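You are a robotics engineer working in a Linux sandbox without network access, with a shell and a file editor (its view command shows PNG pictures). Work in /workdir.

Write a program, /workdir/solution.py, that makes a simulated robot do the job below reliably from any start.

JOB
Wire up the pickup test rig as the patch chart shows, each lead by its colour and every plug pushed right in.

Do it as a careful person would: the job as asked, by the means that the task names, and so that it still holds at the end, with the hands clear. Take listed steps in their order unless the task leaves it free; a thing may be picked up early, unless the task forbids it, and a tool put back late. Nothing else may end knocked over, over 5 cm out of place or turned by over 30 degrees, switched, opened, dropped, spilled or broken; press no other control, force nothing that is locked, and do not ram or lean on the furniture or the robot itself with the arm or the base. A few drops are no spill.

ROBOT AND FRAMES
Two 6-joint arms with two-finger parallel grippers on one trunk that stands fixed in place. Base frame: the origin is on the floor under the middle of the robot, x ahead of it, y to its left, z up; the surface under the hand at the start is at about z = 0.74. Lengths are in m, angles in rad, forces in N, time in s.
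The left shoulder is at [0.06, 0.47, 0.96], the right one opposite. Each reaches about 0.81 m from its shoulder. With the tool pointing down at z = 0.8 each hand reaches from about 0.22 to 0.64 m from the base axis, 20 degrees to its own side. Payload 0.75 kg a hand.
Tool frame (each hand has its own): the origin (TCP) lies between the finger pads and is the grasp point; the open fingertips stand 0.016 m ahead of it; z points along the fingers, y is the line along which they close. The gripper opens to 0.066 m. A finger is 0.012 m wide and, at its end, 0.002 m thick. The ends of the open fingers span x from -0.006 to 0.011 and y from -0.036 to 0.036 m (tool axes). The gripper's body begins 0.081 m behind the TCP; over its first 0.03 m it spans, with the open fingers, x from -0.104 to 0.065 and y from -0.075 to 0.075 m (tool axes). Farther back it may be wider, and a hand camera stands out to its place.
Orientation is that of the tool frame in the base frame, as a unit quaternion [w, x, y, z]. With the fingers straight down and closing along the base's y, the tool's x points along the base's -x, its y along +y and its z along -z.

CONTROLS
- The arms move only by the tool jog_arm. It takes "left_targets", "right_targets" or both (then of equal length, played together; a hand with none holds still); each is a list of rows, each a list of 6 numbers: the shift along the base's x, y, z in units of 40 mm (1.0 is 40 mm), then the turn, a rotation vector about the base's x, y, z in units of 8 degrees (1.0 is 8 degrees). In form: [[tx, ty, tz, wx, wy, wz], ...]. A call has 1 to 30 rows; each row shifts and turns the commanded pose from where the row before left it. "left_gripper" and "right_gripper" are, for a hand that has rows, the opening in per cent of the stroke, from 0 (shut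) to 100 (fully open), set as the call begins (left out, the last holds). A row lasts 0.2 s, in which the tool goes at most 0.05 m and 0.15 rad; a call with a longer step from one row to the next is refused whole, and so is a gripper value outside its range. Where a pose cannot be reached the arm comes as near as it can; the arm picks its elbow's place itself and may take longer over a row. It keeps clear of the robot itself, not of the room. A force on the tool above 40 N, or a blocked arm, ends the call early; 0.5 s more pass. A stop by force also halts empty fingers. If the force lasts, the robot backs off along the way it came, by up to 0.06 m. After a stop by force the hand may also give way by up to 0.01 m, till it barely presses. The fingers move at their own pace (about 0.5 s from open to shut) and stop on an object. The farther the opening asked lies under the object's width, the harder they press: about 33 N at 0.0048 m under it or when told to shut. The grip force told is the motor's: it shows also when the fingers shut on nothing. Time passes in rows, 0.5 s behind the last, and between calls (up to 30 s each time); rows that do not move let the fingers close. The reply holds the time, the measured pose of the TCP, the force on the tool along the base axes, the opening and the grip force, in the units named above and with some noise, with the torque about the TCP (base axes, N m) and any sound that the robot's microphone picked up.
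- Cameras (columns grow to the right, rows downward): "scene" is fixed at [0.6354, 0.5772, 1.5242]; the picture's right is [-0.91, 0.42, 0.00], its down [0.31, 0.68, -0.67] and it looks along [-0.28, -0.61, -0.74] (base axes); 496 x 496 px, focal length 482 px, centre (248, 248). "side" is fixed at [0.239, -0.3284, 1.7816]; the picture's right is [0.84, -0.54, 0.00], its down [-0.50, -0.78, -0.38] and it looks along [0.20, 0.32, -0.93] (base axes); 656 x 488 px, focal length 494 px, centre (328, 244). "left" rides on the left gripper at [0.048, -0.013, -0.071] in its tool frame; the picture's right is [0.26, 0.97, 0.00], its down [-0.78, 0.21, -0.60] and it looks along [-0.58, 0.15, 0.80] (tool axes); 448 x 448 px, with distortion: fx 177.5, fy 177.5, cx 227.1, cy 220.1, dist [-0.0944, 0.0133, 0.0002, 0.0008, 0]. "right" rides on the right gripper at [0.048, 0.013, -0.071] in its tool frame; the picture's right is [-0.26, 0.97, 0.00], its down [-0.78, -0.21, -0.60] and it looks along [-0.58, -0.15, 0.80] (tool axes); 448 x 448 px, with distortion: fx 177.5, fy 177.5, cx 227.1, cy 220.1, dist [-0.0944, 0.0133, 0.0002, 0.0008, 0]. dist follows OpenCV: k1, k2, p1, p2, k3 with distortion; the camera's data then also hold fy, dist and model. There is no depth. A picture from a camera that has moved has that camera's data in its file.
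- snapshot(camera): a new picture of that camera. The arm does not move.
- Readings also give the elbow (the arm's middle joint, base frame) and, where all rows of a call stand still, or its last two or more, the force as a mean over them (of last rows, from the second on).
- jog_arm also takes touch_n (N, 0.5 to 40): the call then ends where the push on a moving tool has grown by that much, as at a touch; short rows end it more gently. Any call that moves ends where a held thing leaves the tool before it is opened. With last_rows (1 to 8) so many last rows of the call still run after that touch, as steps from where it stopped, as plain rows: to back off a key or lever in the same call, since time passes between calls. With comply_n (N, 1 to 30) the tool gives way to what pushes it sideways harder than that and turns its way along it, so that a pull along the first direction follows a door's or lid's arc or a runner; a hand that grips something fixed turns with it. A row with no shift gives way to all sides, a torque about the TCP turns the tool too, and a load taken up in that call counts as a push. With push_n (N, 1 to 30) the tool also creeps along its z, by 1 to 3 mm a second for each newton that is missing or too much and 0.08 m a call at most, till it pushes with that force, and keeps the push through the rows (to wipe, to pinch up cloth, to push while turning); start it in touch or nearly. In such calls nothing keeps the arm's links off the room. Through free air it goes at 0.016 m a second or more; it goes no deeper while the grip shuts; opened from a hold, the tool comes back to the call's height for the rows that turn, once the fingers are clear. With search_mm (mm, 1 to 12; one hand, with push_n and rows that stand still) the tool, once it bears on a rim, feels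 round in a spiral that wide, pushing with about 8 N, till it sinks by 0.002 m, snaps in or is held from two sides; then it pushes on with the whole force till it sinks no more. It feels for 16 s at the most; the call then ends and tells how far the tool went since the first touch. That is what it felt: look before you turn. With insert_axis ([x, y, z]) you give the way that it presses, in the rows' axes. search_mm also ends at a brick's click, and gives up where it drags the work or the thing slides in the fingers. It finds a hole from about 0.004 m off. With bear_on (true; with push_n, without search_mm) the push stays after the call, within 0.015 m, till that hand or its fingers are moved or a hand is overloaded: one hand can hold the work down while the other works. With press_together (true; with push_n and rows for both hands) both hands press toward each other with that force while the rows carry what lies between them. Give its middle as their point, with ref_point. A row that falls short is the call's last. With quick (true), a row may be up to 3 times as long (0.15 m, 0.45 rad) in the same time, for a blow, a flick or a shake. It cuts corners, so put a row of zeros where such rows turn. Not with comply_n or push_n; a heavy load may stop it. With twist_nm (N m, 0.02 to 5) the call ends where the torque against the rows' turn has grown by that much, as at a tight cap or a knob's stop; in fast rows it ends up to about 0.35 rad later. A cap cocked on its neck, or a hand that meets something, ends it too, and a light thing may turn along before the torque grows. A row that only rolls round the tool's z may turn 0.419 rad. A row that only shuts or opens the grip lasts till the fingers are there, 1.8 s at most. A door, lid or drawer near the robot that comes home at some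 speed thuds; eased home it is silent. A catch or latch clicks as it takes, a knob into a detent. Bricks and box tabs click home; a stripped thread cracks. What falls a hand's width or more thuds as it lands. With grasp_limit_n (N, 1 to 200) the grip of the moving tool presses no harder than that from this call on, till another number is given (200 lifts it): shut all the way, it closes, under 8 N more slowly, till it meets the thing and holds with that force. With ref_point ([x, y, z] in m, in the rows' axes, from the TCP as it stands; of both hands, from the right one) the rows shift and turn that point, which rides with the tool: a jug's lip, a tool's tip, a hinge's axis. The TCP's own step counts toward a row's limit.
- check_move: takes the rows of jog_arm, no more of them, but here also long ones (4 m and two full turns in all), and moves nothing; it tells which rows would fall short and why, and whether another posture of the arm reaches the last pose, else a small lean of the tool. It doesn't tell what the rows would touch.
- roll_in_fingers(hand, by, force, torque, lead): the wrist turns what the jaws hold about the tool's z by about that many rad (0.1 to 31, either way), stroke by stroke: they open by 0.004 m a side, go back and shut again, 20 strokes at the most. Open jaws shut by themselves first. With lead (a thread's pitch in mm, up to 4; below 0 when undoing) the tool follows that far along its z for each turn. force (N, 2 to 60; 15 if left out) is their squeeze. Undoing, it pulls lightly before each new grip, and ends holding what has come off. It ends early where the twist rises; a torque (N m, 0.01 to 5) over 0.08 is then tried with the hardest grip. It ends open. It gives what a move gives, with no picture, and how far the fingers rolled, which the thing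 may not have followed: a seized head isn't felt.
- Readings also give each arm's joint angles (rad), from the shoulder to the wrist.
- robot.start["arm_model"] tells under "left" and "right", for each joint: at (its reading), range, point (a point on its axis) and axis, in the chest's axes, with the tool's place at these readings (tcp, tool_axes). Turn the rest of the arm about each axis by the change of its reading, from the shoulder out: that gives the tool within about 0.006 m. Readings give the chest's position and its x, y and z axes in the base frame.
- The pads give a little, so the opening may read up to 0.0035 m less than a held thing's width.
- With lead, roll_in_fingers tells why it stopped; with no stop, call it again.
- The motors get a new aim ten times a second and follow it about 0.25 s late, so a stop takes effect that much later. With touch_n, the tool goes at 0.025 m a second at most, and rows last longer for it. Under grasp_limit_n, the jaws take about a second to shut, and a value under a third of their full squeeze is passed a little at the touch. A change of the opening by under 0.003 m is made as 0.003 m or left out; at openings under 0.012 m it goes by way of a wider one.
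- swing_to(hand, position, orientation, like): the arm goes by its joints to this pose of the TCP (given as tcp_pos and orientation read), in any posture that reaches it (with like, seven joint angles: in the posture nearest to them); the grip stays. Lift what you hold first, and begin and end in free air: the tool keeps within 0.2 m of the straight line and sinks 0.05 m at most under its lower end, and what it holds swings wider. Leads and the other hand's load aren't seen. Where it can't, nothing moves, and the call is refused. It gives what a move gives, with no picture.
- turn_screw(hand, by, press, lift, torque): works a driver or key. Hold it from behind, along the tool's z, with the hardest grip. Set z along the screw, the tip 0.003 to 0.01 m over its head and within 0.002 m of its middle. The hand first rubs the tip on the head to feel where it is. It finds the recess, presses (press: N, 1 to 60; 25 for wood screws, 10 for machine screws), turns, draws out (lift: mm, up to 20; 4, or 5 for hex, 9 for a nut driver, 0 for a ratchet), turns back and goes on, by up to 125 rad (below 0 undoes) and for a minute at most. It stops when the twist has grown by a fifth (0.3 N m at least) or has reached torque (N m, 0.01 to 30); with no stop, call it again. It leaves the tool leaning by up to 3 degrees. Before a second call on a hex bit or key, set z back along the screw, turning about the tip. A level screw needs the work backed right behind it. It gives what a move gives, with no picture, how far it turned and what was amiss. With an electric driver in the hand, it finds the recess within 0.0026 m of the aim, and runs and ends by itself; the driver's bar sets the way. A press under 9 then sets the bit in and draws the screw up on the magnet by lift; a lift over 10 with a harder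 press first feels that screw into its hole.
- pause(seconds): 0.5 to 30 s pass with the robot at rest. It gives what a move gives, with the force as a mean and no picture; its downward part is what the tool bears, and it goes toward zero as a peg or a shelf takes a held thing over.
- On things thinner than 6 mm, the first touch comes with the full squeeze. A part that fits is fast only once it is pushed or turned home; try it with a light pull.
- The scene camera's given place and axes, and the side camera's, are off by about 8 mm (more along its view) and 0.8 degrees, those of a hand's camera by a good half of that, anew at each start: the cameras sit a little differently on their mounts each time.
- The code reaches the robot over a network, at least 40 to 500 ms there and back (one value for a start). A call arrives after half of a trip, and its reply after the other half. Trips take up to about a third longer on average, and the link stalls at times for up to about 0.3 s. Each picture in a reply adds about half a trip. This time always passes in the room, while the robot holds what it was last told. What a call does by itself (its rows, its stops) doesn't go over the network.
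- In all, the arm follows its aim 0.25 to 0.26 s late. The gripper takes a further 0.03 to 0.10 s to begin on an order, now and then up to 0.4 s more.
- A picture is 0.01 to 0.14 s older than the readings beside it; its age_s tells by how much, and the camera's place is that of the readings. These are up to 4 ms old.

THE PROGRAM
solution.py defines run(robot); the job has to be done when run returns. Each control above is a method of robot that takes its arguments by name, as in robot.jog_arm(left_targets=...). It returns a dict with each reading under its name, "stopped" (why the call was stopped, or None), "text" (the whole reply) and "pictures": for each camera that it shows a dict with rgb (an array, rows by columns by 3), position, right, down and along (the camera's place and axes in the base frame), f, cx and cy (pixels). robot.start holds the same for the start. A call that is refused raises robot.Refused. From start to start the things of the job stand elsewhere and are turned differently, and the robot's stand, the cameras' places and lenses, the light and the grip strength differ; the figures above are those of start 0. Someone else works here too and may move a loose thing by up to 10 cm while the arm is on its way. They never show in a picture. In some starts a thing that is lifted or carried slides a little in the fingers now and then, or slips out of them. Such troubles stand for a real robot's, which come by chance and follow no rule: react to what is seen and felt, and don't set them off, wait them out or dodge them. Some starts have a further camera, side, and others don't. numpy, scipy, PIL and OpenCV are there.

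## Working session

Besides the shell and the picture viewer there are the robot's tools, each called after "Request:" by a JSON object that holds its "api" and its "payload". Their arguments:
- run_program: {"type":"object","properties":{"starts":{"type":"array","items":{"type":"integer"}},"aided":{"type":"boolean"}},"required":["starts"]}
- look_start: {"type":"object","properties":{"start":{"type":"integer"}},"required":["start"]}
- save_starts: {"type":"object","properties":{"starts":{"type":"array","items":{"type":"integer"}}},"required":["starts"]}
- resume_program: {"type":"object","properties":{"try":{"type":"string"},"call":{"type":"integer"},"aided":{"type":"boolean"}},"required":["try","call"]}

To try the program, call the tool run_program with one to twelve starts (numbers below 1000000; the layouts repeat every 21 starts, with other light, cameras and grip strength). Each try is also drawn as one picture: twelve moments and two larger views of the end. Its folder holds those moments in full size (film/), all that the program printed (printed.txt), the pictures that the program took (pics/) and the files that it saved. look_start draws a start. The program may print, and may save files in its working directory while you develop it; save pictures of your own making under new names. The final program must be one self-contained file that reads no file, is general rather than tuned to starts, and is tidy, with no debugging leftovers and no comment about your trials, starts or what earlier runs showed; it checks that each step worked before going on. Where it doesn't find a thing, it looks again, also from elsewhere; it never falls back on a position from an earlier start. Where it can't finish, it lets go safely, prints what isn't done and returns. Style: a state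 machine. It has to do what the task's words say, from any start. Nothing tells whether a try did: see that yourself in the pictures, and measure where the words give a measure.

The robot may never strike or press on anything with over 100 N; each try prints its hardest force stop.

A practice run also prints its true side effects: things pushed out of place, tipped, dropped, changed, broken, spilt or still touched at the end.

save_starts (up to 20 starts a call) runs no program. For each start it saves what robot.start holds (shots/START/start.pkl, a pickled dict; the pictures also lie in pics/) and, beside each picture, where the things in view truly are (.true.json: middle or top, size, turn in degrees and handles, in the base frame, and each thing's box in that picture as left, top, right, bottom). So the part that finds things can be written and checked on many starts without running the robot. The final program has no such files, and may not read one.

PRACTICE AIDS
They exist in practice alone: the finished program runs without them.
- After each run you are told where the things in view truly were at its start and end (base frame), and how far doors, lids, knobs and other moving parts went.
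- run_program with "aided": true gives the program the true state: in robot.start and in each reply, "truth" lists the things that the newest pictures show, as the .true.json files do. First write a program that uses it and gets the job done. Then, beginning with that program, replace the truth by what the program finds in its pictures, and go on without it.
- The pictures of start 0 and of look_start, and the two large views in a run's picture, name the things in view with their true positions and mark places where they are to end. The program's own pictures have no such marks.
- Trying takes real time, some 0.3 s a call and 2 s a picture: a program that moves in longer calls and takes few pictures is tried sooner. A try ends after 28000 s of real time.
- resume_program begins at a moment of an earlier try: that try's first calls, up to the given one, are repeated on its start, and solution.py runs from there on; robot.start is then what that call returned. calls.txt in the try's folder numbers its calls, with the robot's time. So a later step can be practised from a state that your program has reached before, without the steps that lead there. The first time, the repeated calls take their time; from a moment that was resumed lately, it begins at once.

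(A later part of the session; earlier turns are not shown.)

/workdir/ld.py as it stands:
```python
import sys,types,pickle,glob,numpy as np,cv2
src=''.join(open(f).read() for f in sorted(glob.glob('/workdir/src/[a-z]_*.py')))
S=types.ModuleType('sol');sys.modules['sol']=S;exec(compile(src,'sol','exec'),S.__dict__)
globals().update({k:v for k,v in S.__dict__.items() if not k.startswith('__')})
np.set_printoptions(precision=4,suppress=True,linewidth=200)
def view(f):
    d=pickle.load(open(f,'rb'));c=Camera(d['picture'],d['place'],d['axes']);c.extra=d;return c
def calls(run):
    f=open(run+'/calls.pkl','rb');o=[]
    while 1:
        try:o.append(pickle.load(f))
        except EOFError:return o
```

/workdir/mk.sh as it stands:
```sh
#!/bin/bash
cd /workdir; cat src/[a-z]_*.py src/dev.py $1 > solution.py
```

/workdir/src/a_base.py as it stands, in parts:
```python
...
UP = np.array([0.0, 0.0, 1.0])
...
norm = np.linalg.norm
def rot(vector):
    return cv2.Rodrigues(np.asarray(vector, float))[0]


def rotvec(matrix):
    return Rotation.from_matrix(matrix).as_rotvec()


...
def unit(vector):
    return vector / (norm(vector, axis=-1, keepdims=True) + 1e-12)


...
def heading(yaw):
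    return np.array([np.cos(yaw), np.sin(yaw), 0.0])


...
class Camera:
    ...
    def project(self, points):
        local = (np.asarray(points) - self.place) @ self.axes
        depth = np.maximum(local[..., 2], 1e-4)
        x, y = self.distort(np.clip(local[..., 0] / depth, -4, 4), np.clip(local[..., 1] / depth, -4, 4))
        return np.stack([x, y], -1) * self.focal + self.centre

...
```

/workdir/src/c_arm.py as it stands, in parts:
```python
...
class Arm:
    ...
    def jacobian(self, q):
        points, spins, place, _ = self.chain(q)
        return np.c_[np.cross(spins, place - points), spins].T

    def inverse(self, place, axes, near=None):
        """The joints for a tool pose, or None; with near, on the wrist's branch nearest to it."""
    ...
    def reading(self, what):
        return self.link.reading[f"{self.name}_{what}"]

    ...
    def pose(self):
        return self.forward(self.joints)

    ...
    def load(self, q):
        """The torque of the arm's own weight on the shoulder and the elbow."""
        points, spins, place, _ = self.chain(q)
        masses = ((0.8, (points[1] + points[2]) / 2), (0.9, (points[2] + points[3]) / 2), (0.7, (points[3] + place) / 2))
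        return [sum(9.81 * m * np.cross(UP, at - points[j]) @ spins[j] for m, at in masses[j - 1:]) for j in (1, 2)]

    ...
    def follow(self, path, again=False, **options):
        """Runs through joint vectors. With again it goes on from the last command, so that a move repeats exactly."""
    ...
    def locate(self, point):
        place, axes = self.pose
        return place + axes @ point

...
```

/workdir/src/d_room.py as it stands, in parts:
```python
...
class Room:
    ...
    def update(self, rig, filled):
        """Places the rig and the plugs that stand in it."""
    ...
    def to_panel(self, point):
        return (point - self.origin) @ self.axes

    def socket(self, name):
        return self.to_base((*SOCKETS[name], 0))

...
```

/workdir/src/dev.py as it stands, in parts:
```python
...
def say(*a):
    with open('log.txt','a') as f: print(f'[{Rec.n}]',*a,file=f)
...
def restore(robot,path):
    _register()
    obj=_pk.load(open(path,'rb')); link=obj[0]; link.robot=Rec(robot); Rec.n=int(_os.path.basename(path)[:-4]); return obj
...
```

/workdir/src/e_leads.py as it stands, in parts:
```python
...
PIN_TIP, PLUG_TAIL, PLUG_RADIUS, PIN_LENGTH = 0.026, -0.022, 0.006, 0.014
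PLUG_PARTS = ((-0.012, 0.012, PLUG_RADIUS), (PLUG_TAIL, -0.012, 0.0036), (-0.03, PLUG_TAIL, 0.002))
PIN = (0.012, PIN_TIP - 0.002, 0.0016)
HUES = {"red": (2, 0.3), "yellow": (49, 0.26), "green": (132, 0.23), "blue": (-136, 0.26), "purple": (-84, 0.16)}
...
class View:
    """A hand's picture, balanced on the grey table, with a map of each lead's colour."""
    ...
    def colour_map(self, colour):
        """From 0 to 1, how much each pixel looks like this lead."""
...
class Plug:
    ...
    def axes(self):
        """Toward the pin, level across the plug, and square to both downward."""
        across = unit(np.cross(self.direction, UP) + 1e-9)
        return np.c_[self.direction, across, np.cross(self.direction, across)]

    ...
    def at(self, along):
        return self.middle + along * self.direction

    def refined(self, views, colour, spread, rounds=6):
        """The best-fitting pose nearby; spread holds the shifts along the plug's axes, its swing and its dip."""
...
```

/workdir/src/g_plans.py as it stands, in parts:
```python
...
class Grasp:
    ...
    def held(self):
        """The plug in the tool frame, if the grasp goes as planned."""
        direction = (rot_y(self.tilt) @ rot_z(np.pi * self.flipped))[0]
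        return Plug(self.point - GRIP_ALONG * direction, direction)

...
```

View /workdir/v/a.png

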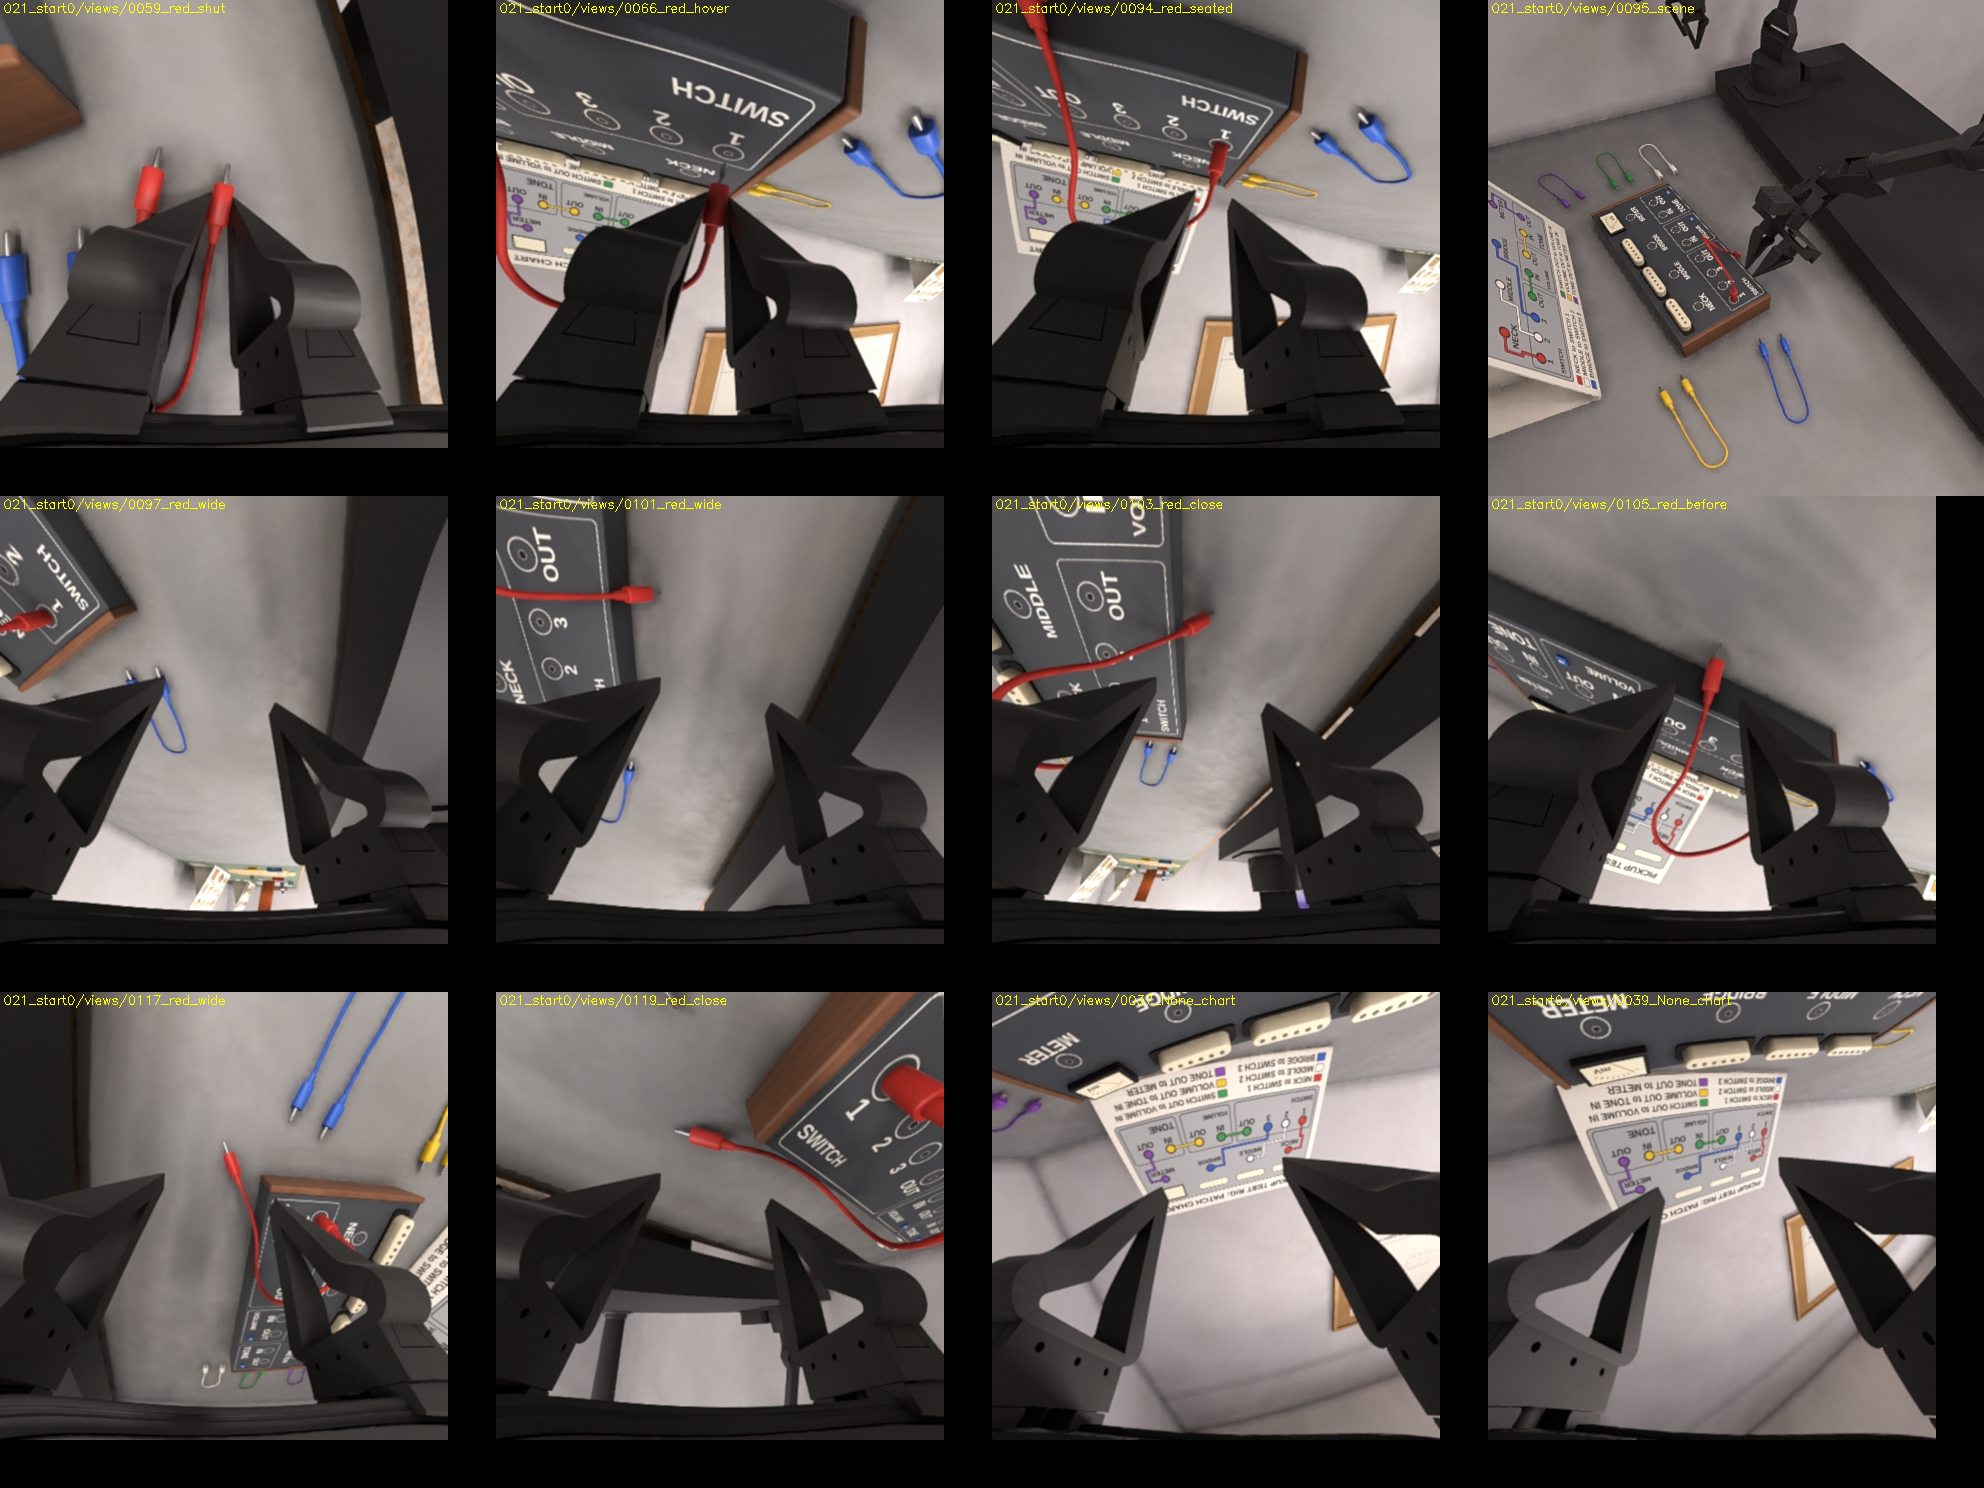

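```bash
cd /workdir && python3 - <<'E'
import pickle
f=open('runs/021_start0/calls.pkl','rb');o=[pickle.load(f) for _ in range(300)]
with open('runs/021_start0/calls.pkl','wb') as g:
    for c in o: pickle.dump(c,g)
E
cat > t10.py <<'E'
from ld import *
l,job,st=pickle.load(open('runs/021_start0/ck/62.pkl','rb'))
arm=job.arm;tip=job.held.at(PIN_TIP);hole=job.room.socket(job.socket);t0=0
for n,name,k,r in calls('runs/021_start0')[61:91]:
    if name!='jog_arm':continue
    l.reading.update(r)
    print(n,len(k['left_targets']),round(r['clock']-t0,1),np.round(job.room.to_panel(arm.locate(tip))*1000-job.room.to_panel(hole)*1000,2),np.round(np.degrees(rotvec(arm.pose[1]@job.axes.T)),2),r['left_force'],np.round((arm.joints-arm.inverse(hole-job.axes@tip,job.axes))*1000,1));t0=r['clock']
V=lambda f:View(*(lambda c:(setattr(c,'fingers',c.extra['fingers']) or c,c.extra['room']))(view(glob.glob(f'runs/021_start0/views/{f:04d}*.pkl')[0])))
vs={n:V(n) for n in (46,48,50,52,54,59,101,103,105)}
for p in job.plugs:
  for c in ((50,52),(50,54),(52,54),(50,52,54)):
    q=p.refined([vs[n] for n in c],'red',(.001,.001,.001,.04,.06),14);print(c,np.round(job.room.to_panel(q.middle)*1000,2),np.round(np.degrees([q.yaw,q.dip]),2),round(q.score,3))
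l,job,st=pickle.load(open('runs/021_start0/ck/103.pkl','rb'))
for c in ((101,103),(101,105),(103,105),(101,103,105)):
    q=job.plug.refined([vs[n] for n in c],'red',(.001,.001,.001,.04,.06),14);print(c,np.round(job.room.to_panel(q.middle)*1000,2),np.round(np.degrees([q.yaw,q.dip]),2),round(q.score,3))
out=[]
def crop(v,p):
    c=v.camera;x,y=c.project(p.middle).round().astype(int);r=50 if norm(c.place-p.middle)<.14 else 35;k=450/(2*r)
    im=cv2.resize(c.rgb[y-r:y+r,x-r:x+r,::-1],None,fx=k,fy=k,interpolation=cv2.INTER_CUBIC)
    s=unit(np.cross(p.middle-c.place,p.direction))
    for a,b,rr in PLUG_PARTS+(PIN,):
        for u in (a,b):
            for g in (-1,1):
                z=(c.project(p.at(u)+g*rr*s)-(x-r,y-r)+.5)*k;cv2.circle(im,tuple(z.astype(int)),2,(255,255,0),-1)
    return im
out=[crop(vs[n],q) for n in (103,105)]
l,job,st=pickle.load(open('runs/021_start0/ck/62.pkl','rb'))
q=job.plug.refined([vs[n] for n in (50,52,54)],'red',(.001,.001,.001,.04,.06),14)
out+=[crop(vs[n],q) for n in (52,54)]
cv2.imwrite('v/a.png',np.hstack(out))
E
python3 t10.py
```

```text
62 8 141.1 [-0.19  3.35 25.04] [ 0.54  0.1  -0.  ] [-4.8, 9.5, 2.9] [ -0.7 -59.2   8.6  36.7  26.1 -66.6]
63 10 2.8 [ 0.37 -4.68  7.99] [-0.78 -0.39 -0.21] [-1.0, 0.9, 2.8] [  1.6 -12.6  -6.9   1.9   0.3  -5.6]
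64 10 2.8 [-0.14  3.7   3.7 ] [ 0.21 -0.    0.13] [-4.5, 7.4, 3.0] [ -1.1 -14.5  13.8   1.7   3.5  -3.5]
65 10 2.8 [ 0.3  -0.54  6.64] [-0.39 -0.28  0.08] [-2.9, 6.8, 3.2] [  0.4 -14.8   3.4   1.6   3.4  -2.5]
67 10 3.3 [-2.03  0.11  2.68] [-0.01  0.25 -0.02] [-4.7, 7.6, 3.7] [ 2.7 -8.6  2.5 10.2  2.3 -9.4]
68 10 2.8 [1.77 2.14 2.05] [0.23 0.1  0.04] [-5.0, 8.6, 2.7] [-4.8 -6.7  3.9  2.7  0.3 -9.6]
69 10 2.8 [-0.83 -0.3   1.95] [0.24 0.13 0.01] [-3.7, 9.0, 4.0] [  1.9  -2.8  -4.1   9.    5.9 -12.5]
70 10 2.8 [-0.28 -0.73  3.48] [-0.02  0.37  0.12] [-5.7, 8.6, 3.4] [ -0.9  -6.8  -6.4  16.9   3.5 -19.7]
71 4 1.6 [-0.04 -0.85  0.22] [0.05 0.25 0.11] [-4.4, 7.3, 3.2] [ -0.5   1.7  -7.8  10.    2.3 -10.6]
72 4 1.6 [ 0.16 -1.22 -1.08] [0.03 0.22 0.03] [-2.9, 5.7, 4.3] [-0.8  5.  -8.4  6.7 -0.  -7.5]
73 4 1.6 [ 1.29 -2.21 -1.15] [-0.25 -0.05  0.07] [-4.7, 7.4, 5.9] [ -1.7   7.3 -10.   -0.2  -1.7   1.4]
74 4 1.6 [ 1.81 -2.68 -1.15] [-0.41 -0.27  0.13] [-3.8, 5.6, 6.0] [ -1.6   8.7 -10.3  -5.4  -1.7   8.4]
75 10 2.8 [ 3.09 -1.82  2.99] [-0.6  -0.3   0.26] [-3.0, 3.7, 4.4] [-4.9 -2.1 -6.6 -2.3 -1.4  3.3]
76 10 2.8 [ 0.13 -1.17  2.35] [-0.46 -0.29 -0.01] [-1.8, 4.4, 3.8] [ 0.8 -5.   2.3 -5.3 -1.7  8.3]
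77 10 2.8 [0.17 0.9  2.13] [-0.13  0.12 -0.08] [-3.8, 6.1, 3.7] [-2.1 -8.7  6.4  1.9 -3.8 -3.6]
78 10 2.8 [0.74 0.44 1.23] [-0.03  0.13 -0.11] [-4.8, 7.4, 3.3] [-2.9 -4.7  2.4  1.8 -3.6 -5.6]
79 4 1.6 [ 1.44  0.51 -2.57] [ 0.02  0.14 -0.09] [-5.8, 8.4, 3.4] [-4.2  4.7  0.2 -3.3 -6.5  1.3]
80 4 1.6 [ 2.22 -0.07 -3.13] [-0.31  0.    0.07] [-3.5, 6.6, 3.4] [-5.4  6.9 -0.8 -7.3 -8.7 10.2]
81 4 1.6 [ 2.23  0.23 -4.55] [-0.18 -0.06  0.13] [-5.5, 8.9, 5.1] [-4.8 11.  -1.7 -9.5 -7.  13.4]
82 4 1.6 [ 2.28  0.08 -5.47] [-0.17 -0.08  0.17] [-6.2, 10.6, 9.0] [ -4.6  13.8  -3.2 -10.3  -6.7  15.4]
83 4 1.6 [ 2.33  0.01 -5.54] [-0.18 -0.08  0.16] [-8.5, 10.5, 8.9] [ -4.7  14.1  -3.4 -10.4  -6.9  15.4]
84 4 1.6 [ 2.24  0.21 -8.26] [-0.06  0.17  0.06] [-3.5, 7.4, 6.9] [ -5.9  19.2  -4.6  -9.1 -10.8  13.3]
85 4 1.6 [ 2.23  0.26 -9.57] [-0.12  0.15  0.18] [-4.9, 6.4, 8.6] [ -5.7  22.5  -5.4 -10.5 -10.9  18.3]
86 4 1.6 [ 2.35  0.28 -9.97] [-0.11  0.11  0.17] [-6.5, 4.5, 11.3] [ -5.8  23.5  -5.1 -12.4 -11.2  20.3]
87 4 1.6 [  2.38   0.07 -10.5 ] [-0.13  0.07  0.12] [-4.6, 2.2, 14.2] [ -5.6  24.9  -5.3 -14.4 -12.   22.4]
88 4 1.6 [  2.26   0.2  -11.28] [-0.19  0.16  0.28] [-3.6, 9.3, 16.7] [ -5.8  26.6  -6.5 -11.9 -11.9  23.5]
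89 4 1.6 [  2.14   0.15 -15.24] [-0.24  0.47  0.28] [-1.6, 5.4, 13.1] [ -7.5  34.4  -8.8 -10.6 -17.8  25.4]
90 4 1.6 [  2.29   0.06 -15.3 ] [-0.35  0.4   0.35] [-2.1, 1.4, 18.0] [ -7.5  34.8  -8.6 -12.4 -17.9  29.5]
91 4 1.6 [  2.51  -0.12 -15.33] [ 0.27  0.13 -0.26] [-7.5, 5.7, 7.1] [ -5.7  36.9  -8.2 -21.3 -15.9  23.4]
(50, 52) [-149.32  272.82  -35.48] [-114.16   -3.3 ] 0.954
(50, 54) [-149.45  272.5   -35.39] [-115.14    7.75] 0.964
(52, 54) [-149.44  272.67  -35.48] [-113.94   -2.36] 0.957
(50, 52, 54) [-149.43  272.63  -35.46] [-114.03   -2.85] 0.957
(50, 52) [-116.29  250.45  -35.7 ] [-114.37   -2.97] 0.953
(50, 54) [-116.83  249.6   -35.28] [-112.79   19.5 ] 0.897
(52, 54) [-116.65  249.92  -35.52] [-115.6    -3.91] 0.881
(50, 52, 54) [-116.58  249.98  -35.52] [-114.43   -3.05] 0.906
(101, 103) [-109.75   63.51  -19.08] [-150.56   51.04] 0.947
(101, 105) [-110.98   63.66  -17.55] [-150.04   53.56] 0.927
(103, 105) [-109.96   63.27  -19.02] [-150.3    52.95] 0.926
(101, 103, 105) [-109.91   63.46  -19.17] [-150.63   51.85] 0.931
```

View /workdir/v/a.png

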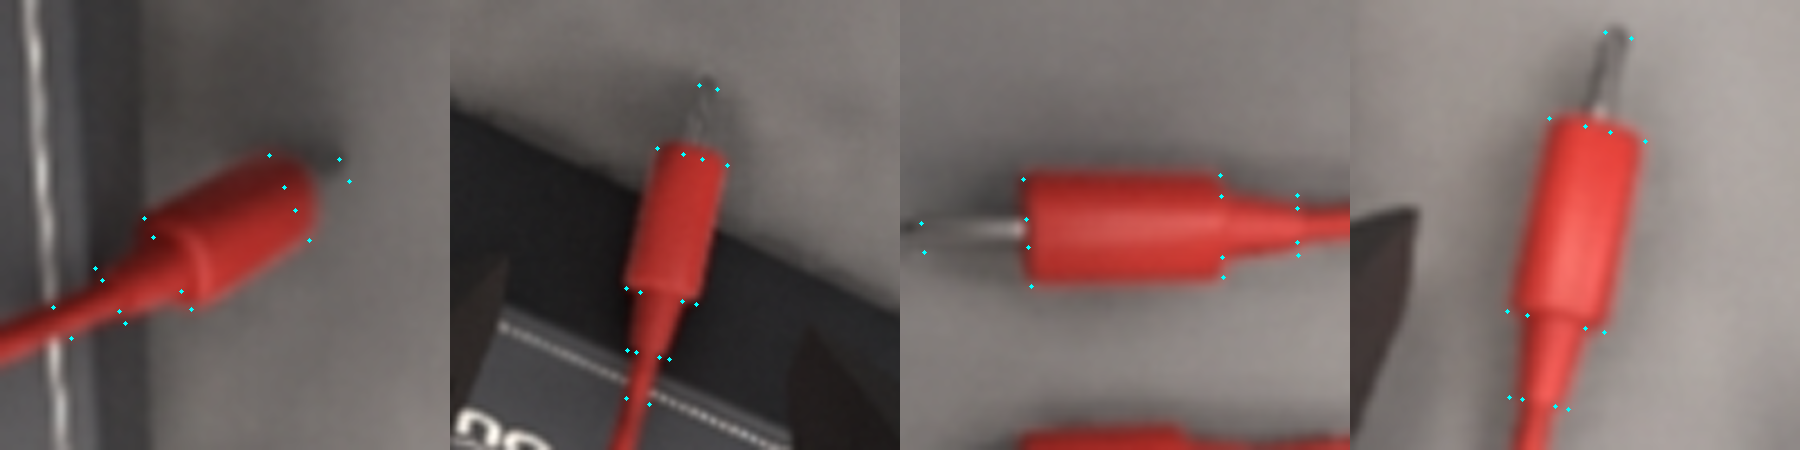

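```bash
cd /workdir && for r in 018 019 020; do echo "=== $r"; awk '/^def run\(robot\)/{f=1} f' runs/${r}_start0/solution.py | tail -32; head -c 3500 runs/${r}_start0/log.txt; done
```

```text
=== 018
def run(robot):
    link,L,R,cal,T,t,s=restore(robot,'/workdir/runs/011_start0/ck/69.pkl')
    p,A=R.pose
    R.follow(R.straight_path(R.joints,p+[0,0,.03],A,.01),still=2)
    qc=R.read_joints()+R.lag
    def send(qs,**k):
        nonlocal qc
        rows=[]
        for q in qs:
            p0,r0=R.forward(qc);p1,r1=R.forward(q);qc=q
            rows.append(list(np.r_[(p1-p0)/.04,rotvec(r1@r0.T)/rad(8)]))
        return link.call('jog_arm',right_targets=rows,**k)
    f=lambda v,m='%5.1f':' '.join(m%x for x in np.array(v)*1e3)
    c=R.read_joints();send([c,c,c]);say('centre',f(R.read_joints()-c),R.reading('mean force'),R.friction(c))
    for k in ({},dict(comply_n=30),dict(touch_n=30),dict(quick=True),dict(twist_nm=5)):
        say(k)
        for a in [8]*7:
            q0=R.read_joints();p0=R.read_pose()[0]
            e=np.zeros(6);e[1]=a/1e3
            t0=link.reading['clock']
            r=send([c+e,c],**k)
            q=R.read_joints();say('q-c',f(q-c),'| dp',f(R.read_pose()[0]-p0),R.reading('force'),round(r['clock']-t0,1),r['stopped'])
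        say([l for l in r['text'].split('\n') if not l.startswith(('left','right','chest','clock'))])
[71] centre  -0.0  -0.5  -0.6   3.0  -3.1   0.0 [2.77, 5.97, -3.22] [0.0024 0.0194 0.0073 0.002  0.003  0.002 ]
[71] {}
[72] q-c   0.2  -0.4  -0.1   4.9  -5.1  -1.1 | dp  -0.5   0.2  -0.3 [1.8, 1.9, -2.1] 1.2 None
[73] q-c   0.3  -0.9   1.7   5.0  -5.1  -0.1 | dp  -0.3  -0.4  -0.5 [0.5, 0.5, -2.4] 1.2 None
[74] q-c   0.5  -1.0   1.8   2.1  -5.1   2.0 | dp   0.0   0.1   0.2 [1.1, 2.2, -2.7] 1.2 None
[75] q-c   0.6  -1.2   2.0   2.0  -5.0   3.8 | dp  -0.1   0.0   0.1 [1.5, 3.5, -2.8] 1.1 None
[76] q-c   0.7  -1.2   2.1   3.2  -4.9  -0.0 | dp  -0.1  -0.1  -0.1 [0.9, 2.6, -2.4] 1.2 None
[77] q-c   0.8  -1.4   1.8   5.0  -3.0  -3.1 | dp   0.1  -0.2   0.1 [0.7, -1.0, -0.5] 1.2 None
[78] q-c   0.7  -1.6   1.9   3.2  -2.9  -3.0 | dp   0.1   0.0   0.2 [0.9, 0.9, -1.6] 1.2 None
[78] []
[78] {'comply_n': 30}
[79] q-c   0.8  -1.7   1.8   5.1  -3.0  -5.1 | dp  -0.1   0.0   0.0 [0.1, -0.3, -1.2] 1.2 None
[80] q-c   1.8  -2.3   1.6   3.0  -2.7  -1.1 | dp  -0.3   0.4   0.6 [-0.5, -1.2, -1.0] 1.4 None
[81] q-c   1.9  -2.5   1.5   3.0  -2.6  -1.1 | dp   0.0   0.1   0.2 [0.1, -0.3, -1.7] 1.2 None
[82] q-c   1.8  -3.1   1.9   3.0  -2.7  -1.1 | dp   0.0   0.0   0.1 [-0.8, 0.5, -1.5] 1.2 None
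[83] q-c   1.8  -3.1   1.9   3.2  -2.7  -3.0 | dp   0.0   0.0   0.0 [0.1, -1.0, -1.7] 1.2 None
[84] q-c   2.2  -3.2   1.6   3.2  -1.0  -3.0 | dp   0.0   0.0   0.2 [0.9, 0.7, -0.8] 1.2 None
[85] q-c   2.3  -3.4   1.5   5.2  -1.0  -5.0 | dp  -0.1   0.0   0.0 [-0.5, 0.3, -2.0] 1.2 None
[85] []
[85] {'touch_n': 30}
[86] q-c   1.8  -3.4   1.1   5.0  -1.0  -5.0 | dp   0.4   0.0   0.2 [-0.1, 0.4, -1.6] 1.2 None
[87] q-c   1.9  -3.5   1.2   5.1  -1.0  -5.0 | dp  -0.1   0.0   0.0 [0.1, -1.2, -1.6] 1.4 None
[88] q-c   1.8  -3.6   1.2  -0.1  -1.0   5.9 | dp   0.3   0.1   0.4 [0.4, 0.1, -1.6] 1.1 None
[89] q-c   2.0  -3.7   1.0   1.9  -1.1   3.9 | dp  -0.2   0.1   0.0 [-0.1, 0.6, -1.8] 1.2 None
[90] q-c   2.1  -3.7   1.5   3.1  -0.9   1.9 | dp  -0.2  -0.2  -0.2 [0.3, -1.5, -1.2] 1.2 None
[91] q-c   1.8  -3.9   1.6   5.1  -2.7   0.0 | dp  -0.1   0.1   0.0 [-1.5, -3.0, -1.9] 1.4 None
[92] q-c   1.9  -4.0   1.3   3.0  -2.8   2.0 | dp   0.1   0.2   0.3 [0.9, 0.4, -1.6] 1.2 None
[92] []
[92] {'quick': True}
[93] q-c   1.8  -3.8   1.4   3.2  -2.8   0.1 | dp   0.0  -0.1  -0.2 [0.2, -0.2, -1.6] 1.2 None
[94] q-c   1.8  -4.0   1.5   3.0  -2.8  -0.0 | dp   0.0   0.0   0.1 [-1.1, -1.1, -1.3] 1.2 None
[95] q-c   1.9  -4.1   1.4  -1.8  -2.8   7.1 | dp   0.2   0.2   0.4 [0.9, 2.1, -1.8] 1.4 None
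[96] q-c   1.9  -4.2   1.7   0.1  -2.8   4.0 | dp  -0.1  -0.1  -0.2 [2.1, 2.8, -2.7] 1.2 None
[97] q-c   1.9  -4.3   1.9   0.0  -2.7   5.9 | dp   0.0  -0.1   0.0 [1.5, 2.8, -1.8] 1.2 None
[98] q-c   1.9  -4.3   2.2  -1.9  -2.6   6.9 | dp   0.0  -0.1   0.0 [2.0, 3.5, -2.5] 1.3 None
[99] q-c   1.9  -4.8   3.3  -2.0  -2.9   5.9 | dp  -0.1  -0.1  -0.1 [1.9, 4.4, -2.0] 1.2 None
[99] []
[99] {'twist_nm': 5}
[100] q-c   1.9  -4.9   3.5   3.1  -2.9   0.0 | dp  -0.3  -0.2  -0.3 [-0.7, -2.4, -1.1] 1.2 None
[101] q-c   2.0  -5.0   3.1   0.1  -2.9   4.1 | dp   0.2   0.3   0.4 [-0.4, -1.1, 0.2] 1.2 None
[102] q-c   1.9  -5.1   3.0   5.0  -3.0  -1.0 | dp  -0.2  -0.1  -0.2 [-0.9, -2.4, -0.6] 1.2 None
[103] q-c   2.0  -4.7   1.9   2.2  -2.8   2.1 | dp   0.2   0.2   0.3 [0.5, -1.2, -1.5] 1.2 None
[104] q-c   1.9  -5.4   2.9  -3.9  -2.9   7.1 | dp   0.3   0.0   0.5 [0.8, 2.2, -0.8] 1.2 None
[105] q-c   1.7  -5.5   3.0   1.9  -2.8   3.9 | dp  -0.2  -0.2  -0.3 [-1.1, -2.8, -0.6] 1.2 None
[106] q-c   1.9  -5.5   2.8   2.9  -=== 019
def run(robot):
    link,L,R,cal,T=restore(robot,'/workdir/runs/008_start0/ck/35.pkl')
    goto(L,[.3,.3,1.05],leaning(rad(-40),rad(30)))
    def aim(arm,at,frm):
        d=unit(np.array(at)-frm);yaw=np.arctan2(d[1],d[0]);tilt=np.arccos(-d[2])
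        # camera axis is 36 deg toward -x of the tool; aim the target 25 deg off the tool's z
        A=leaning(yaw,tilt-rad(12));return frm-A@arm.mount[0],A
    A0=leaning(rad(0),rad(0))
    for k,(yaw,tilt,op) in enumerate(((0,0,100),(90,0,100),(180,0,45),(45,0,0),(-90,0,0),(0,50,20))):
        A=leaning(rad(yaw),rad(tilt));p=np.array([.36,-.12,.9])
        q=R.inverse(p,A)
        if R.slack(q)<0: say('skip');continue
        R.follow(R.joint_path(R.joints,q),opening=op,still=2)
        if k==0:
            pl,Al=aim(L,[.36,-.12,.98],np.array([.36,.16,1.02]));goto(L,pl,Al,still=2)
        keep(L.look(),'g',pose=R.pose,q=R.joints,width=R.reading('gripper_width'))
        shot(link,'side');shot(link,'scene')
[35] goto [ 0.5744 -0.5438  2.1968  0.0749  0.9697 -0.1497]
[37] goto [ 0.58    0.1641  1.8808  1.4803  0.9085 -1.9079]
=== 020
def run(robot):
    link,L,R,cal,T=restore(robot,'/workdir/runs/008_start0/ck/35.pkl')
    goto(L,[.25,.4,1.0],leaning(0,0))
    f=lambda v,m='%5.1f':' '.join(m%x for x in np.array(v)*1e3)
    for p,yaw,tilt,roll in (([.43,.05,.88],20,50,0),([.47,-.2,.88],80,50,0),([.35,-.15,.85],100,40,np.pi)):
        goto(R,p,leaning(rad(yaw),rad(tilt))@rot_z(roll),still=1)
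        qc=R.read_joints()+R.lag
        def send(qs,**k):
            nonlocal qc
            rows=[]
            for q in qs:
                p0,r0=R.forward(qc);p1,r1=R.forward(q);qc=q
                rows.append(list(np.r_[(p1-p0)/.04,rotvec(r1@r0.T)/rad(8)]))
            return link.call('jog_arm',right_targets=rows,**k)
        c=R.read_joints();say(R.friction(c),R.load(c))
        D=np.array([25,-45,30,25,35,25])/1e3
        for sg in (1,-1,1,-1,1,1,1,-1,-1,-1):
            send([c+sg*D*k for k in (.5,1,1,.7,.5,.35,.25,.15,.1,.05,0,0)])
            say(sg,'e',f((c-R.read_joints())),'| p',f(R.read_pose()[0]-R.forward(c)[0]))
[35] goto [ 0.353  -0.5052  2.2491 -0.      1.3977  0.353 ]
[36] goto [ 1.1202  0.7544  1.2625 -0.9999  0.6874  1.4359]
[37] [0.0024 0.0197 0.0074 0.002  0.003  0.002 ] [np.float64(8.360046621720773), np.float64(3.4285727879736836)]
[38] 1 e   0.6  17.8  -7.7   3.7   2.4  -1.2 | p   0.3  -0.2   8.7
[39] -1 e   5.1 -21.6   7.1   4.9   6.5   3.9 | p   2.7  -0.7 -10.3
[40] 1 e  -0.0  15.7  -2.0  -0.2  -4.8   1.9 | p   0.7  -0.1   9.0
[41] -1 e   5.5 -24.5   8.6   6.7   9.7  -1.2 | p   3.0   0.0 -11.5
[42] 1 e   0.4  16.3  -3.9  -3.1  -3.2   3.9 | p   0.4  -0.4   8.5
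[43] 1 e  -0.0  14.5  -2.1   3.7  -3.2  -3.2 | p   0.8   0.1   8.7
[44] 1 e   0.3  14.3   0.4  -5.5  -4.2   5.8 | p   0.4   0.0   8.7
[45] -1 e   5.8 -25.4   9.8   1.7  11.5  10.7 | p   2.7   0.3 -11.9
[46] -1 e   5.5 -23.7   9.4   6.7   8.4   5.8 | p   3.1  -0.1 -10.6
[47] -1 e   6.0 -23.4   6.9   8.7   8.4  -1.3 | p   3.3  -0.8 -11.2
[47] goto [ 0.3017  0.4258  1.8758  1.2263  0.8085 -1.9861]
[48] [0.0024 0.0174 0.0069 0.002  0.003  0.002 ] [np.float64(6.231442779308942), np.float64(2.899169979567433)]
[49] 1 e  -2.6  13.4  -0.9   2.1  -7.2  -5.1 | p  -1.7   1.6   6.2
[50] -1 e   1.4 -17.0   8.7   0.0   4.8   3.0 | p   2.9  -0.4  -5.7
[51] 1 e  -3.2  15.4  -3.4  -0.1  -7.2   1.9 | p  -2.3   1.9   6.6
[52] -1 e   2.5 -21.4  10.0  -1.9   2.6   4.8 | p   3.0  -0.6  -7.1
[53] 1 e  -2.3  13.6  -0.7  -1.7  -9.1  -1.9 | p  -1.6   1.9   6.9
[54] 1 e  -3.7  12.5  -0.7   2.1  -8.9  -5.2 | p  -2.2   2.1   5.9
[55] 1 e  -1.9  15.5  -2.9  -1.7  -7.0  -2.0 | p  -1.7   1.4   7.0
[56] -1 e  -1.7 -16.9   8.6  -5.0  10.0   4.9 | p   3.3   0.8  -5.4
[57] -1 e   1.9 -19.9   8.4  -2.9   7.1  10.0 | p   3.4  -0.7  -7.1
[58] -1 e  -2.1 -15.6   3.8  -6.9  12.2   8.9 | p   2.4   0.6  -6.2
[58] goto [0.5549 0.3567 2.0242 1.0339 0.7678 1.1722]
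[59] [0.0024 0.0168 0.0065 0.002  0.003  0.002 ] [np.float64(5.691928878958743), np.float64(2.535452521130506)]
[60] 1 e  -3.9  15.8  -2.6  -1.5  -2.4   0.0 | p  -1.2   1.7   6.2
[61] -1 e   1.8 -16.2   4.6  -1.6   3.7   2.9 | p   1.2  -0.6  -5.6
[62] 1 e  -1.3  14.2  -7.4  -8.7  -7.1   3.1 | p  -2.5   0.8   5.1
[63] -1 e   3.1 -16.3   5.7  -5.8   5.1   7.0 | p   2.4  -0.2  -5.2
[64] 1 e  -2.4  17.1  -6.1   0.3  -7.3  -2.0 | p  -2.6   0.7   5.8
[65] 1 e   1.7  15.2  -8.0  -8.4  -8.8   8.1 | p  -2.0  -0.1   5.3
[66] 1 e   0.8  12.9  -6.6  -8.7  -6.8   8.2 | p  -1.6   0.3   4.8
[67] -1 e   0.9 -16.2   6.5  -3.7   3.7   8.1 | p   1.6   0.4  -5.0
[68] -1 e   2.2 -17.7   3.3 -13.6   5.3  14.0 | p   1.6   0.2  -5.8
[69] -1 e   3.2 -14.7   4.9   0.5  -0.1  -1.9 | p   1.1  -0.9  -5.0
```

```bash
cd /workdir && cat > e.py <<'E'
def run(robot):
    l,job,st=restore(robot,'/workdir/runs/021_start0/ck/62.pkl')
    arm=job.arm;tip=job.held.at(PIN_TIP);axes=job.axes;place=job.room.socket(job.socket)+.012*UP;back=.016*UP
    near=arm.joints;goal=arm.inverse(place-axes@tip,axes,near);Ji=np.linalg.inv(arm.jacobian(goal))
    need=np.array([20,20,25,20,25,15])/1e3
    C=[tw*UP+.045*heading(k*np.pi/6) for tw in (-.11,-.06,.06,.11) for k in range(12)]
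    dq=lambda s:Ji@np.r_[back-np.cross(s,axes@tip),s]
    sw=max(C,key=lambda s:(abs(dq(s))/need).min());say(sw,dq(sw)*1e3,dq(0*sw)*1e3)
    def q(share,sw):
        R=rot(share*sw)@axes;return arm.inverse(place+share*back-R@tip,R,near)
    first=True
    for name,s,a,b,n in (('const',sw,(1,1,.84,.68,.52,.375),(.25,.125,0),6),('tail',sw,(1,1,.75,.58,.46,.4,.375),(.22,.08,0),6),('fast',sw,(1,.69,.375),(.19,0),6),('none',0*sw,(1,1,.84,.68,.52,.375),(.25,.125,0),4)):
        for i in range(n):
            arm.follow([q(x,s) for x in a],again=not first,still=1);first=False
            e1=arm.locate(tip)-place-.375*back
            arm.follow([q(x,s) for x in b],again=True,still=1)
            say(name,np.round(e1*1e3,2),np.round((arm.locate(tip)-place)*1e3,2),np.round(np.degrees(rotvec(arm.pose[1]@axes.T)),2),round(_tm.time()-_t0))
E
./mk.sh e.py
```

```text
(no output)
```

Request:
{"api": "resume_program", "payload": {"try": "021_start0", "call": 62}}

```text
start 0: the program ran to its end; ended at 221 s after 44 calls; force stops 0; side effects: red patch a is still touched; red patch a does not stay where it was left; picture: runs/022_start0/film.png
truly, at the start (base frame, m): red patch lead middle [0.343, 0.244, 0.743]; red plug middle [0.291, 0.176, 0.746], turned 67.0 degrees; red plug middle [0.328, 0.16, 0.746], turned 66.0 degrees; white patch lead middle [0.425, -0.431, 0.743]; white plug middle [0.394, -0.352, 0.746], turned 98.0 degrees; white plug middle [0.433, -0.346, 0.746], turned 98.0 degrees; blue patch lead middle [0.405, 0.277, 0.743]; blue plug middle [0.372, 0.197, 0.746], turned 82.0 degrees; blue plug middle [0.412, 0.191, 0.746], turned 81.0 degrees; green patch lead middle [0.535, -0.442, 0.743]; green plug middle [0.503, -0.363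, 0.746], turned 98.0 degrees; green plug middle [0.543, -0.356, 0.746], turned 99.0 degrees; yellow patch lead middle [0.567, 0.285, 0.743]; yellow plug middle [0.56, 0.2, 0.746], turned 99.0 degrees; yellow plug middle [0.6, 0.206, 0.746], turned 98.0 degrees; purple patch lead middle [0.674, -0.419, 0.743]
truly, at the end (base frame, m): red patch lead middle [0.423, 0.024, 0.855]; red plug middle [0.422, 0.091, 0.82], turned 11.0 degrees; red plug middle [0.371, -0.023, 0.761], turned 8.0 degrees; white patch lead middle [0.425, -0.431, 0.743]; white plug middle [0.394, -0.352, 0.746], turned 98.0 degrees; white plug middle [0.433, -0.346, 0.746], turned 98.0 degrees; blue patch lead middle [0.405, 0.277, 0.743]; blue plug middle [0.372, 0.197, 0.746], turned 132.0 degrees; blue plug middle [0.412, 0.191, 0.746], turned 81.0 degrees; green patch lead middle [0.535, -0.442, 0.743]; green plug middle [0.503, -0.363, 0.746], turned 98.0 degrees; green plug middle [0.543, -0.356, 0.746], turned 99.0 degrees; yellow patch lead middle [0.567, 0.285, 0.743]; yellow plug middle [0.56, 0.2, 0.746], turned 99.0 degrees; yellow plug middle [0.6, 0.206, 0.746], turned 98.0 degrees; purple patch lead middle [0.674, -0.419, 0.743]
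```

```bash
cd /workdir; cat runs/022_start0/log.txt
```

```text
[62] [ 0.039  -0.0225  0.11  ] [  24.6609   27.808  -107.0896   92.7613  157.494   -52.8948] [  0.     -35.0824   0.0131  23.2517  14.5904 -39.4666]
[64] const [-0.19 -2.57 -1.49] [-0.57 -2.19 -1.27] [ 0.1   0.13 -0.23] 106
[66] const [-0.16 -2.21 -1.95] [-0.72 -1.54 -1.58] [-0.13  0.14 -0.12] 112
[68] const [-0.48 -1.47 -1.88] [-0.84 -1.66 -1.13] [-0.18 -0.05 -0.19] 118
[70] const [-1.61 -1.31 -0.93] [-1.99 -1.01 -1.29] [-0.11  0.05 -0.08] 124
[72] const [-1.38 -1.51 -0.79] [-1.54 -1.41 -0.78] [ 0.05 -0.19  0.05] 130
[74] const [-1.68 -1.25 -0.68] [-1.71 -0.93 -0.93] [ 0.03 -0.07  0.15] 135
[76] tail [-1.27 -1.01 -1.09] [-1.44 -1.5  -1.18] [-0.14  0.09 -0.07] 141
[78] tail [-1.78 -0.79 -0.01] [-2.01 -1.02 -0.85] [-0.1   0.01 -0.06] 147
[80] tail [-2.12 -1.01 -0.79] [-2.41 -1.89  0.03] [ 0.02 -0.11  0.3 ] 153
[82] tail [-1.73 -1.25 -0.7 ] [-1.31 -0.69 -0.45] [ 0.02 -0.23  0.21] 159
[84] tail [-1.96 -1.87 -0.55] [-2.13 -1.38 -0.67] [ 0.03 -0.02 -0.01] 164
[86] tail [-1.73 -1.31  0.22] [-1.99 -1.78 -0.6 ] [-0.24 -0.13  0.05] 169
[88] fast [-2.51 -2.79  2.27] [-2.7  -2.69 -0.39] [ 0.11 -0.11  0.24] 173
[90] fast [-2.96 -2.56  0.52] [-2.95 -2.36 -0.45] [-0.09 -0.04  0.23] 177
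[92] fast [-2.49 -1.62  1.12] [-1.72 -1.21 -0.79] [-0.15 -0.35  0.19] 181
[94] fast [-1.72 -2.19  1.83] [-2.04 -1.22 -0.61] [ 0.   -0.53  0.24] 186
[96] fast [-1.91 -2.17  1.39] [-2.08 -2.03 -0.66] [-0.25 -0.06  0.3 ] 192
[98] fast [-2.05 -1.84  1.84] [-1.98 -1.54 -0.24] [-0.25 -0.39 -0.17] 197
[100] none [-2.03 -0.82  0.61] [-1.98 -0.48  0.64] [-0.35 -0.39  0.09] 204
[102] none [-2.64 -0.07 -1.75] [-2.39  0.86 -0.66] [-0.08 -0.26  0.41] 210
[104] none [-2.55 -0.84  0.31] [-2.51 -1.05  1.01] [-0.34 -0.18 -0.03] 217
[106] none [-1.66 -1.97  1.71] [-1.68 -1.68  1.18] [-0.42 -0.29 -0.03] 222
```

```bash
cd /workdir && cat >> ld.py <<'E'
def V(f,room=None):
    c=view(f);c.fingers=c.extra['fingers'];return View(c,room or c.extra['room'])
def VN(run,n): return V(glob.glob(f'/workdir/runs/{run}/views/{n:04d}*.pkl')[0])
E
cat > t11.py <<'E'
from ld import *
out=[]
for n in (37,39):
    v=VN('021_start0',n);v.hidden[:]=False
    a=cv2.resize(v.camera.rgb[40:250,80:360,::-1],None,fx=3.4,fy=3.4,interpolation=cv2.INTER_CUBIC)
    m=sum(v.colour_map(c) for c in HUES);b=cv2.resize((np.dstack([m]*3)*255).clip(0,255).astype(np.uint8)[40:250,80:360],None,fx=3.4,fy=3.4)
    out.append(np.vstack([a,b]));print(v.grey,v.camera.place,v.camera.axes[:,2])
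cv2.imwrite('v/a.png',np.hstack(out))
E
python3 t11.py
```

```text
155.57791137695312 [ 0.3667 -0.1078  0.8929] [0.9589 0.0069 0.2836]
148.52886962890625 [ 0.3853 -0.2053  0.8934] [0.9024 0.3398 0.2652]
```

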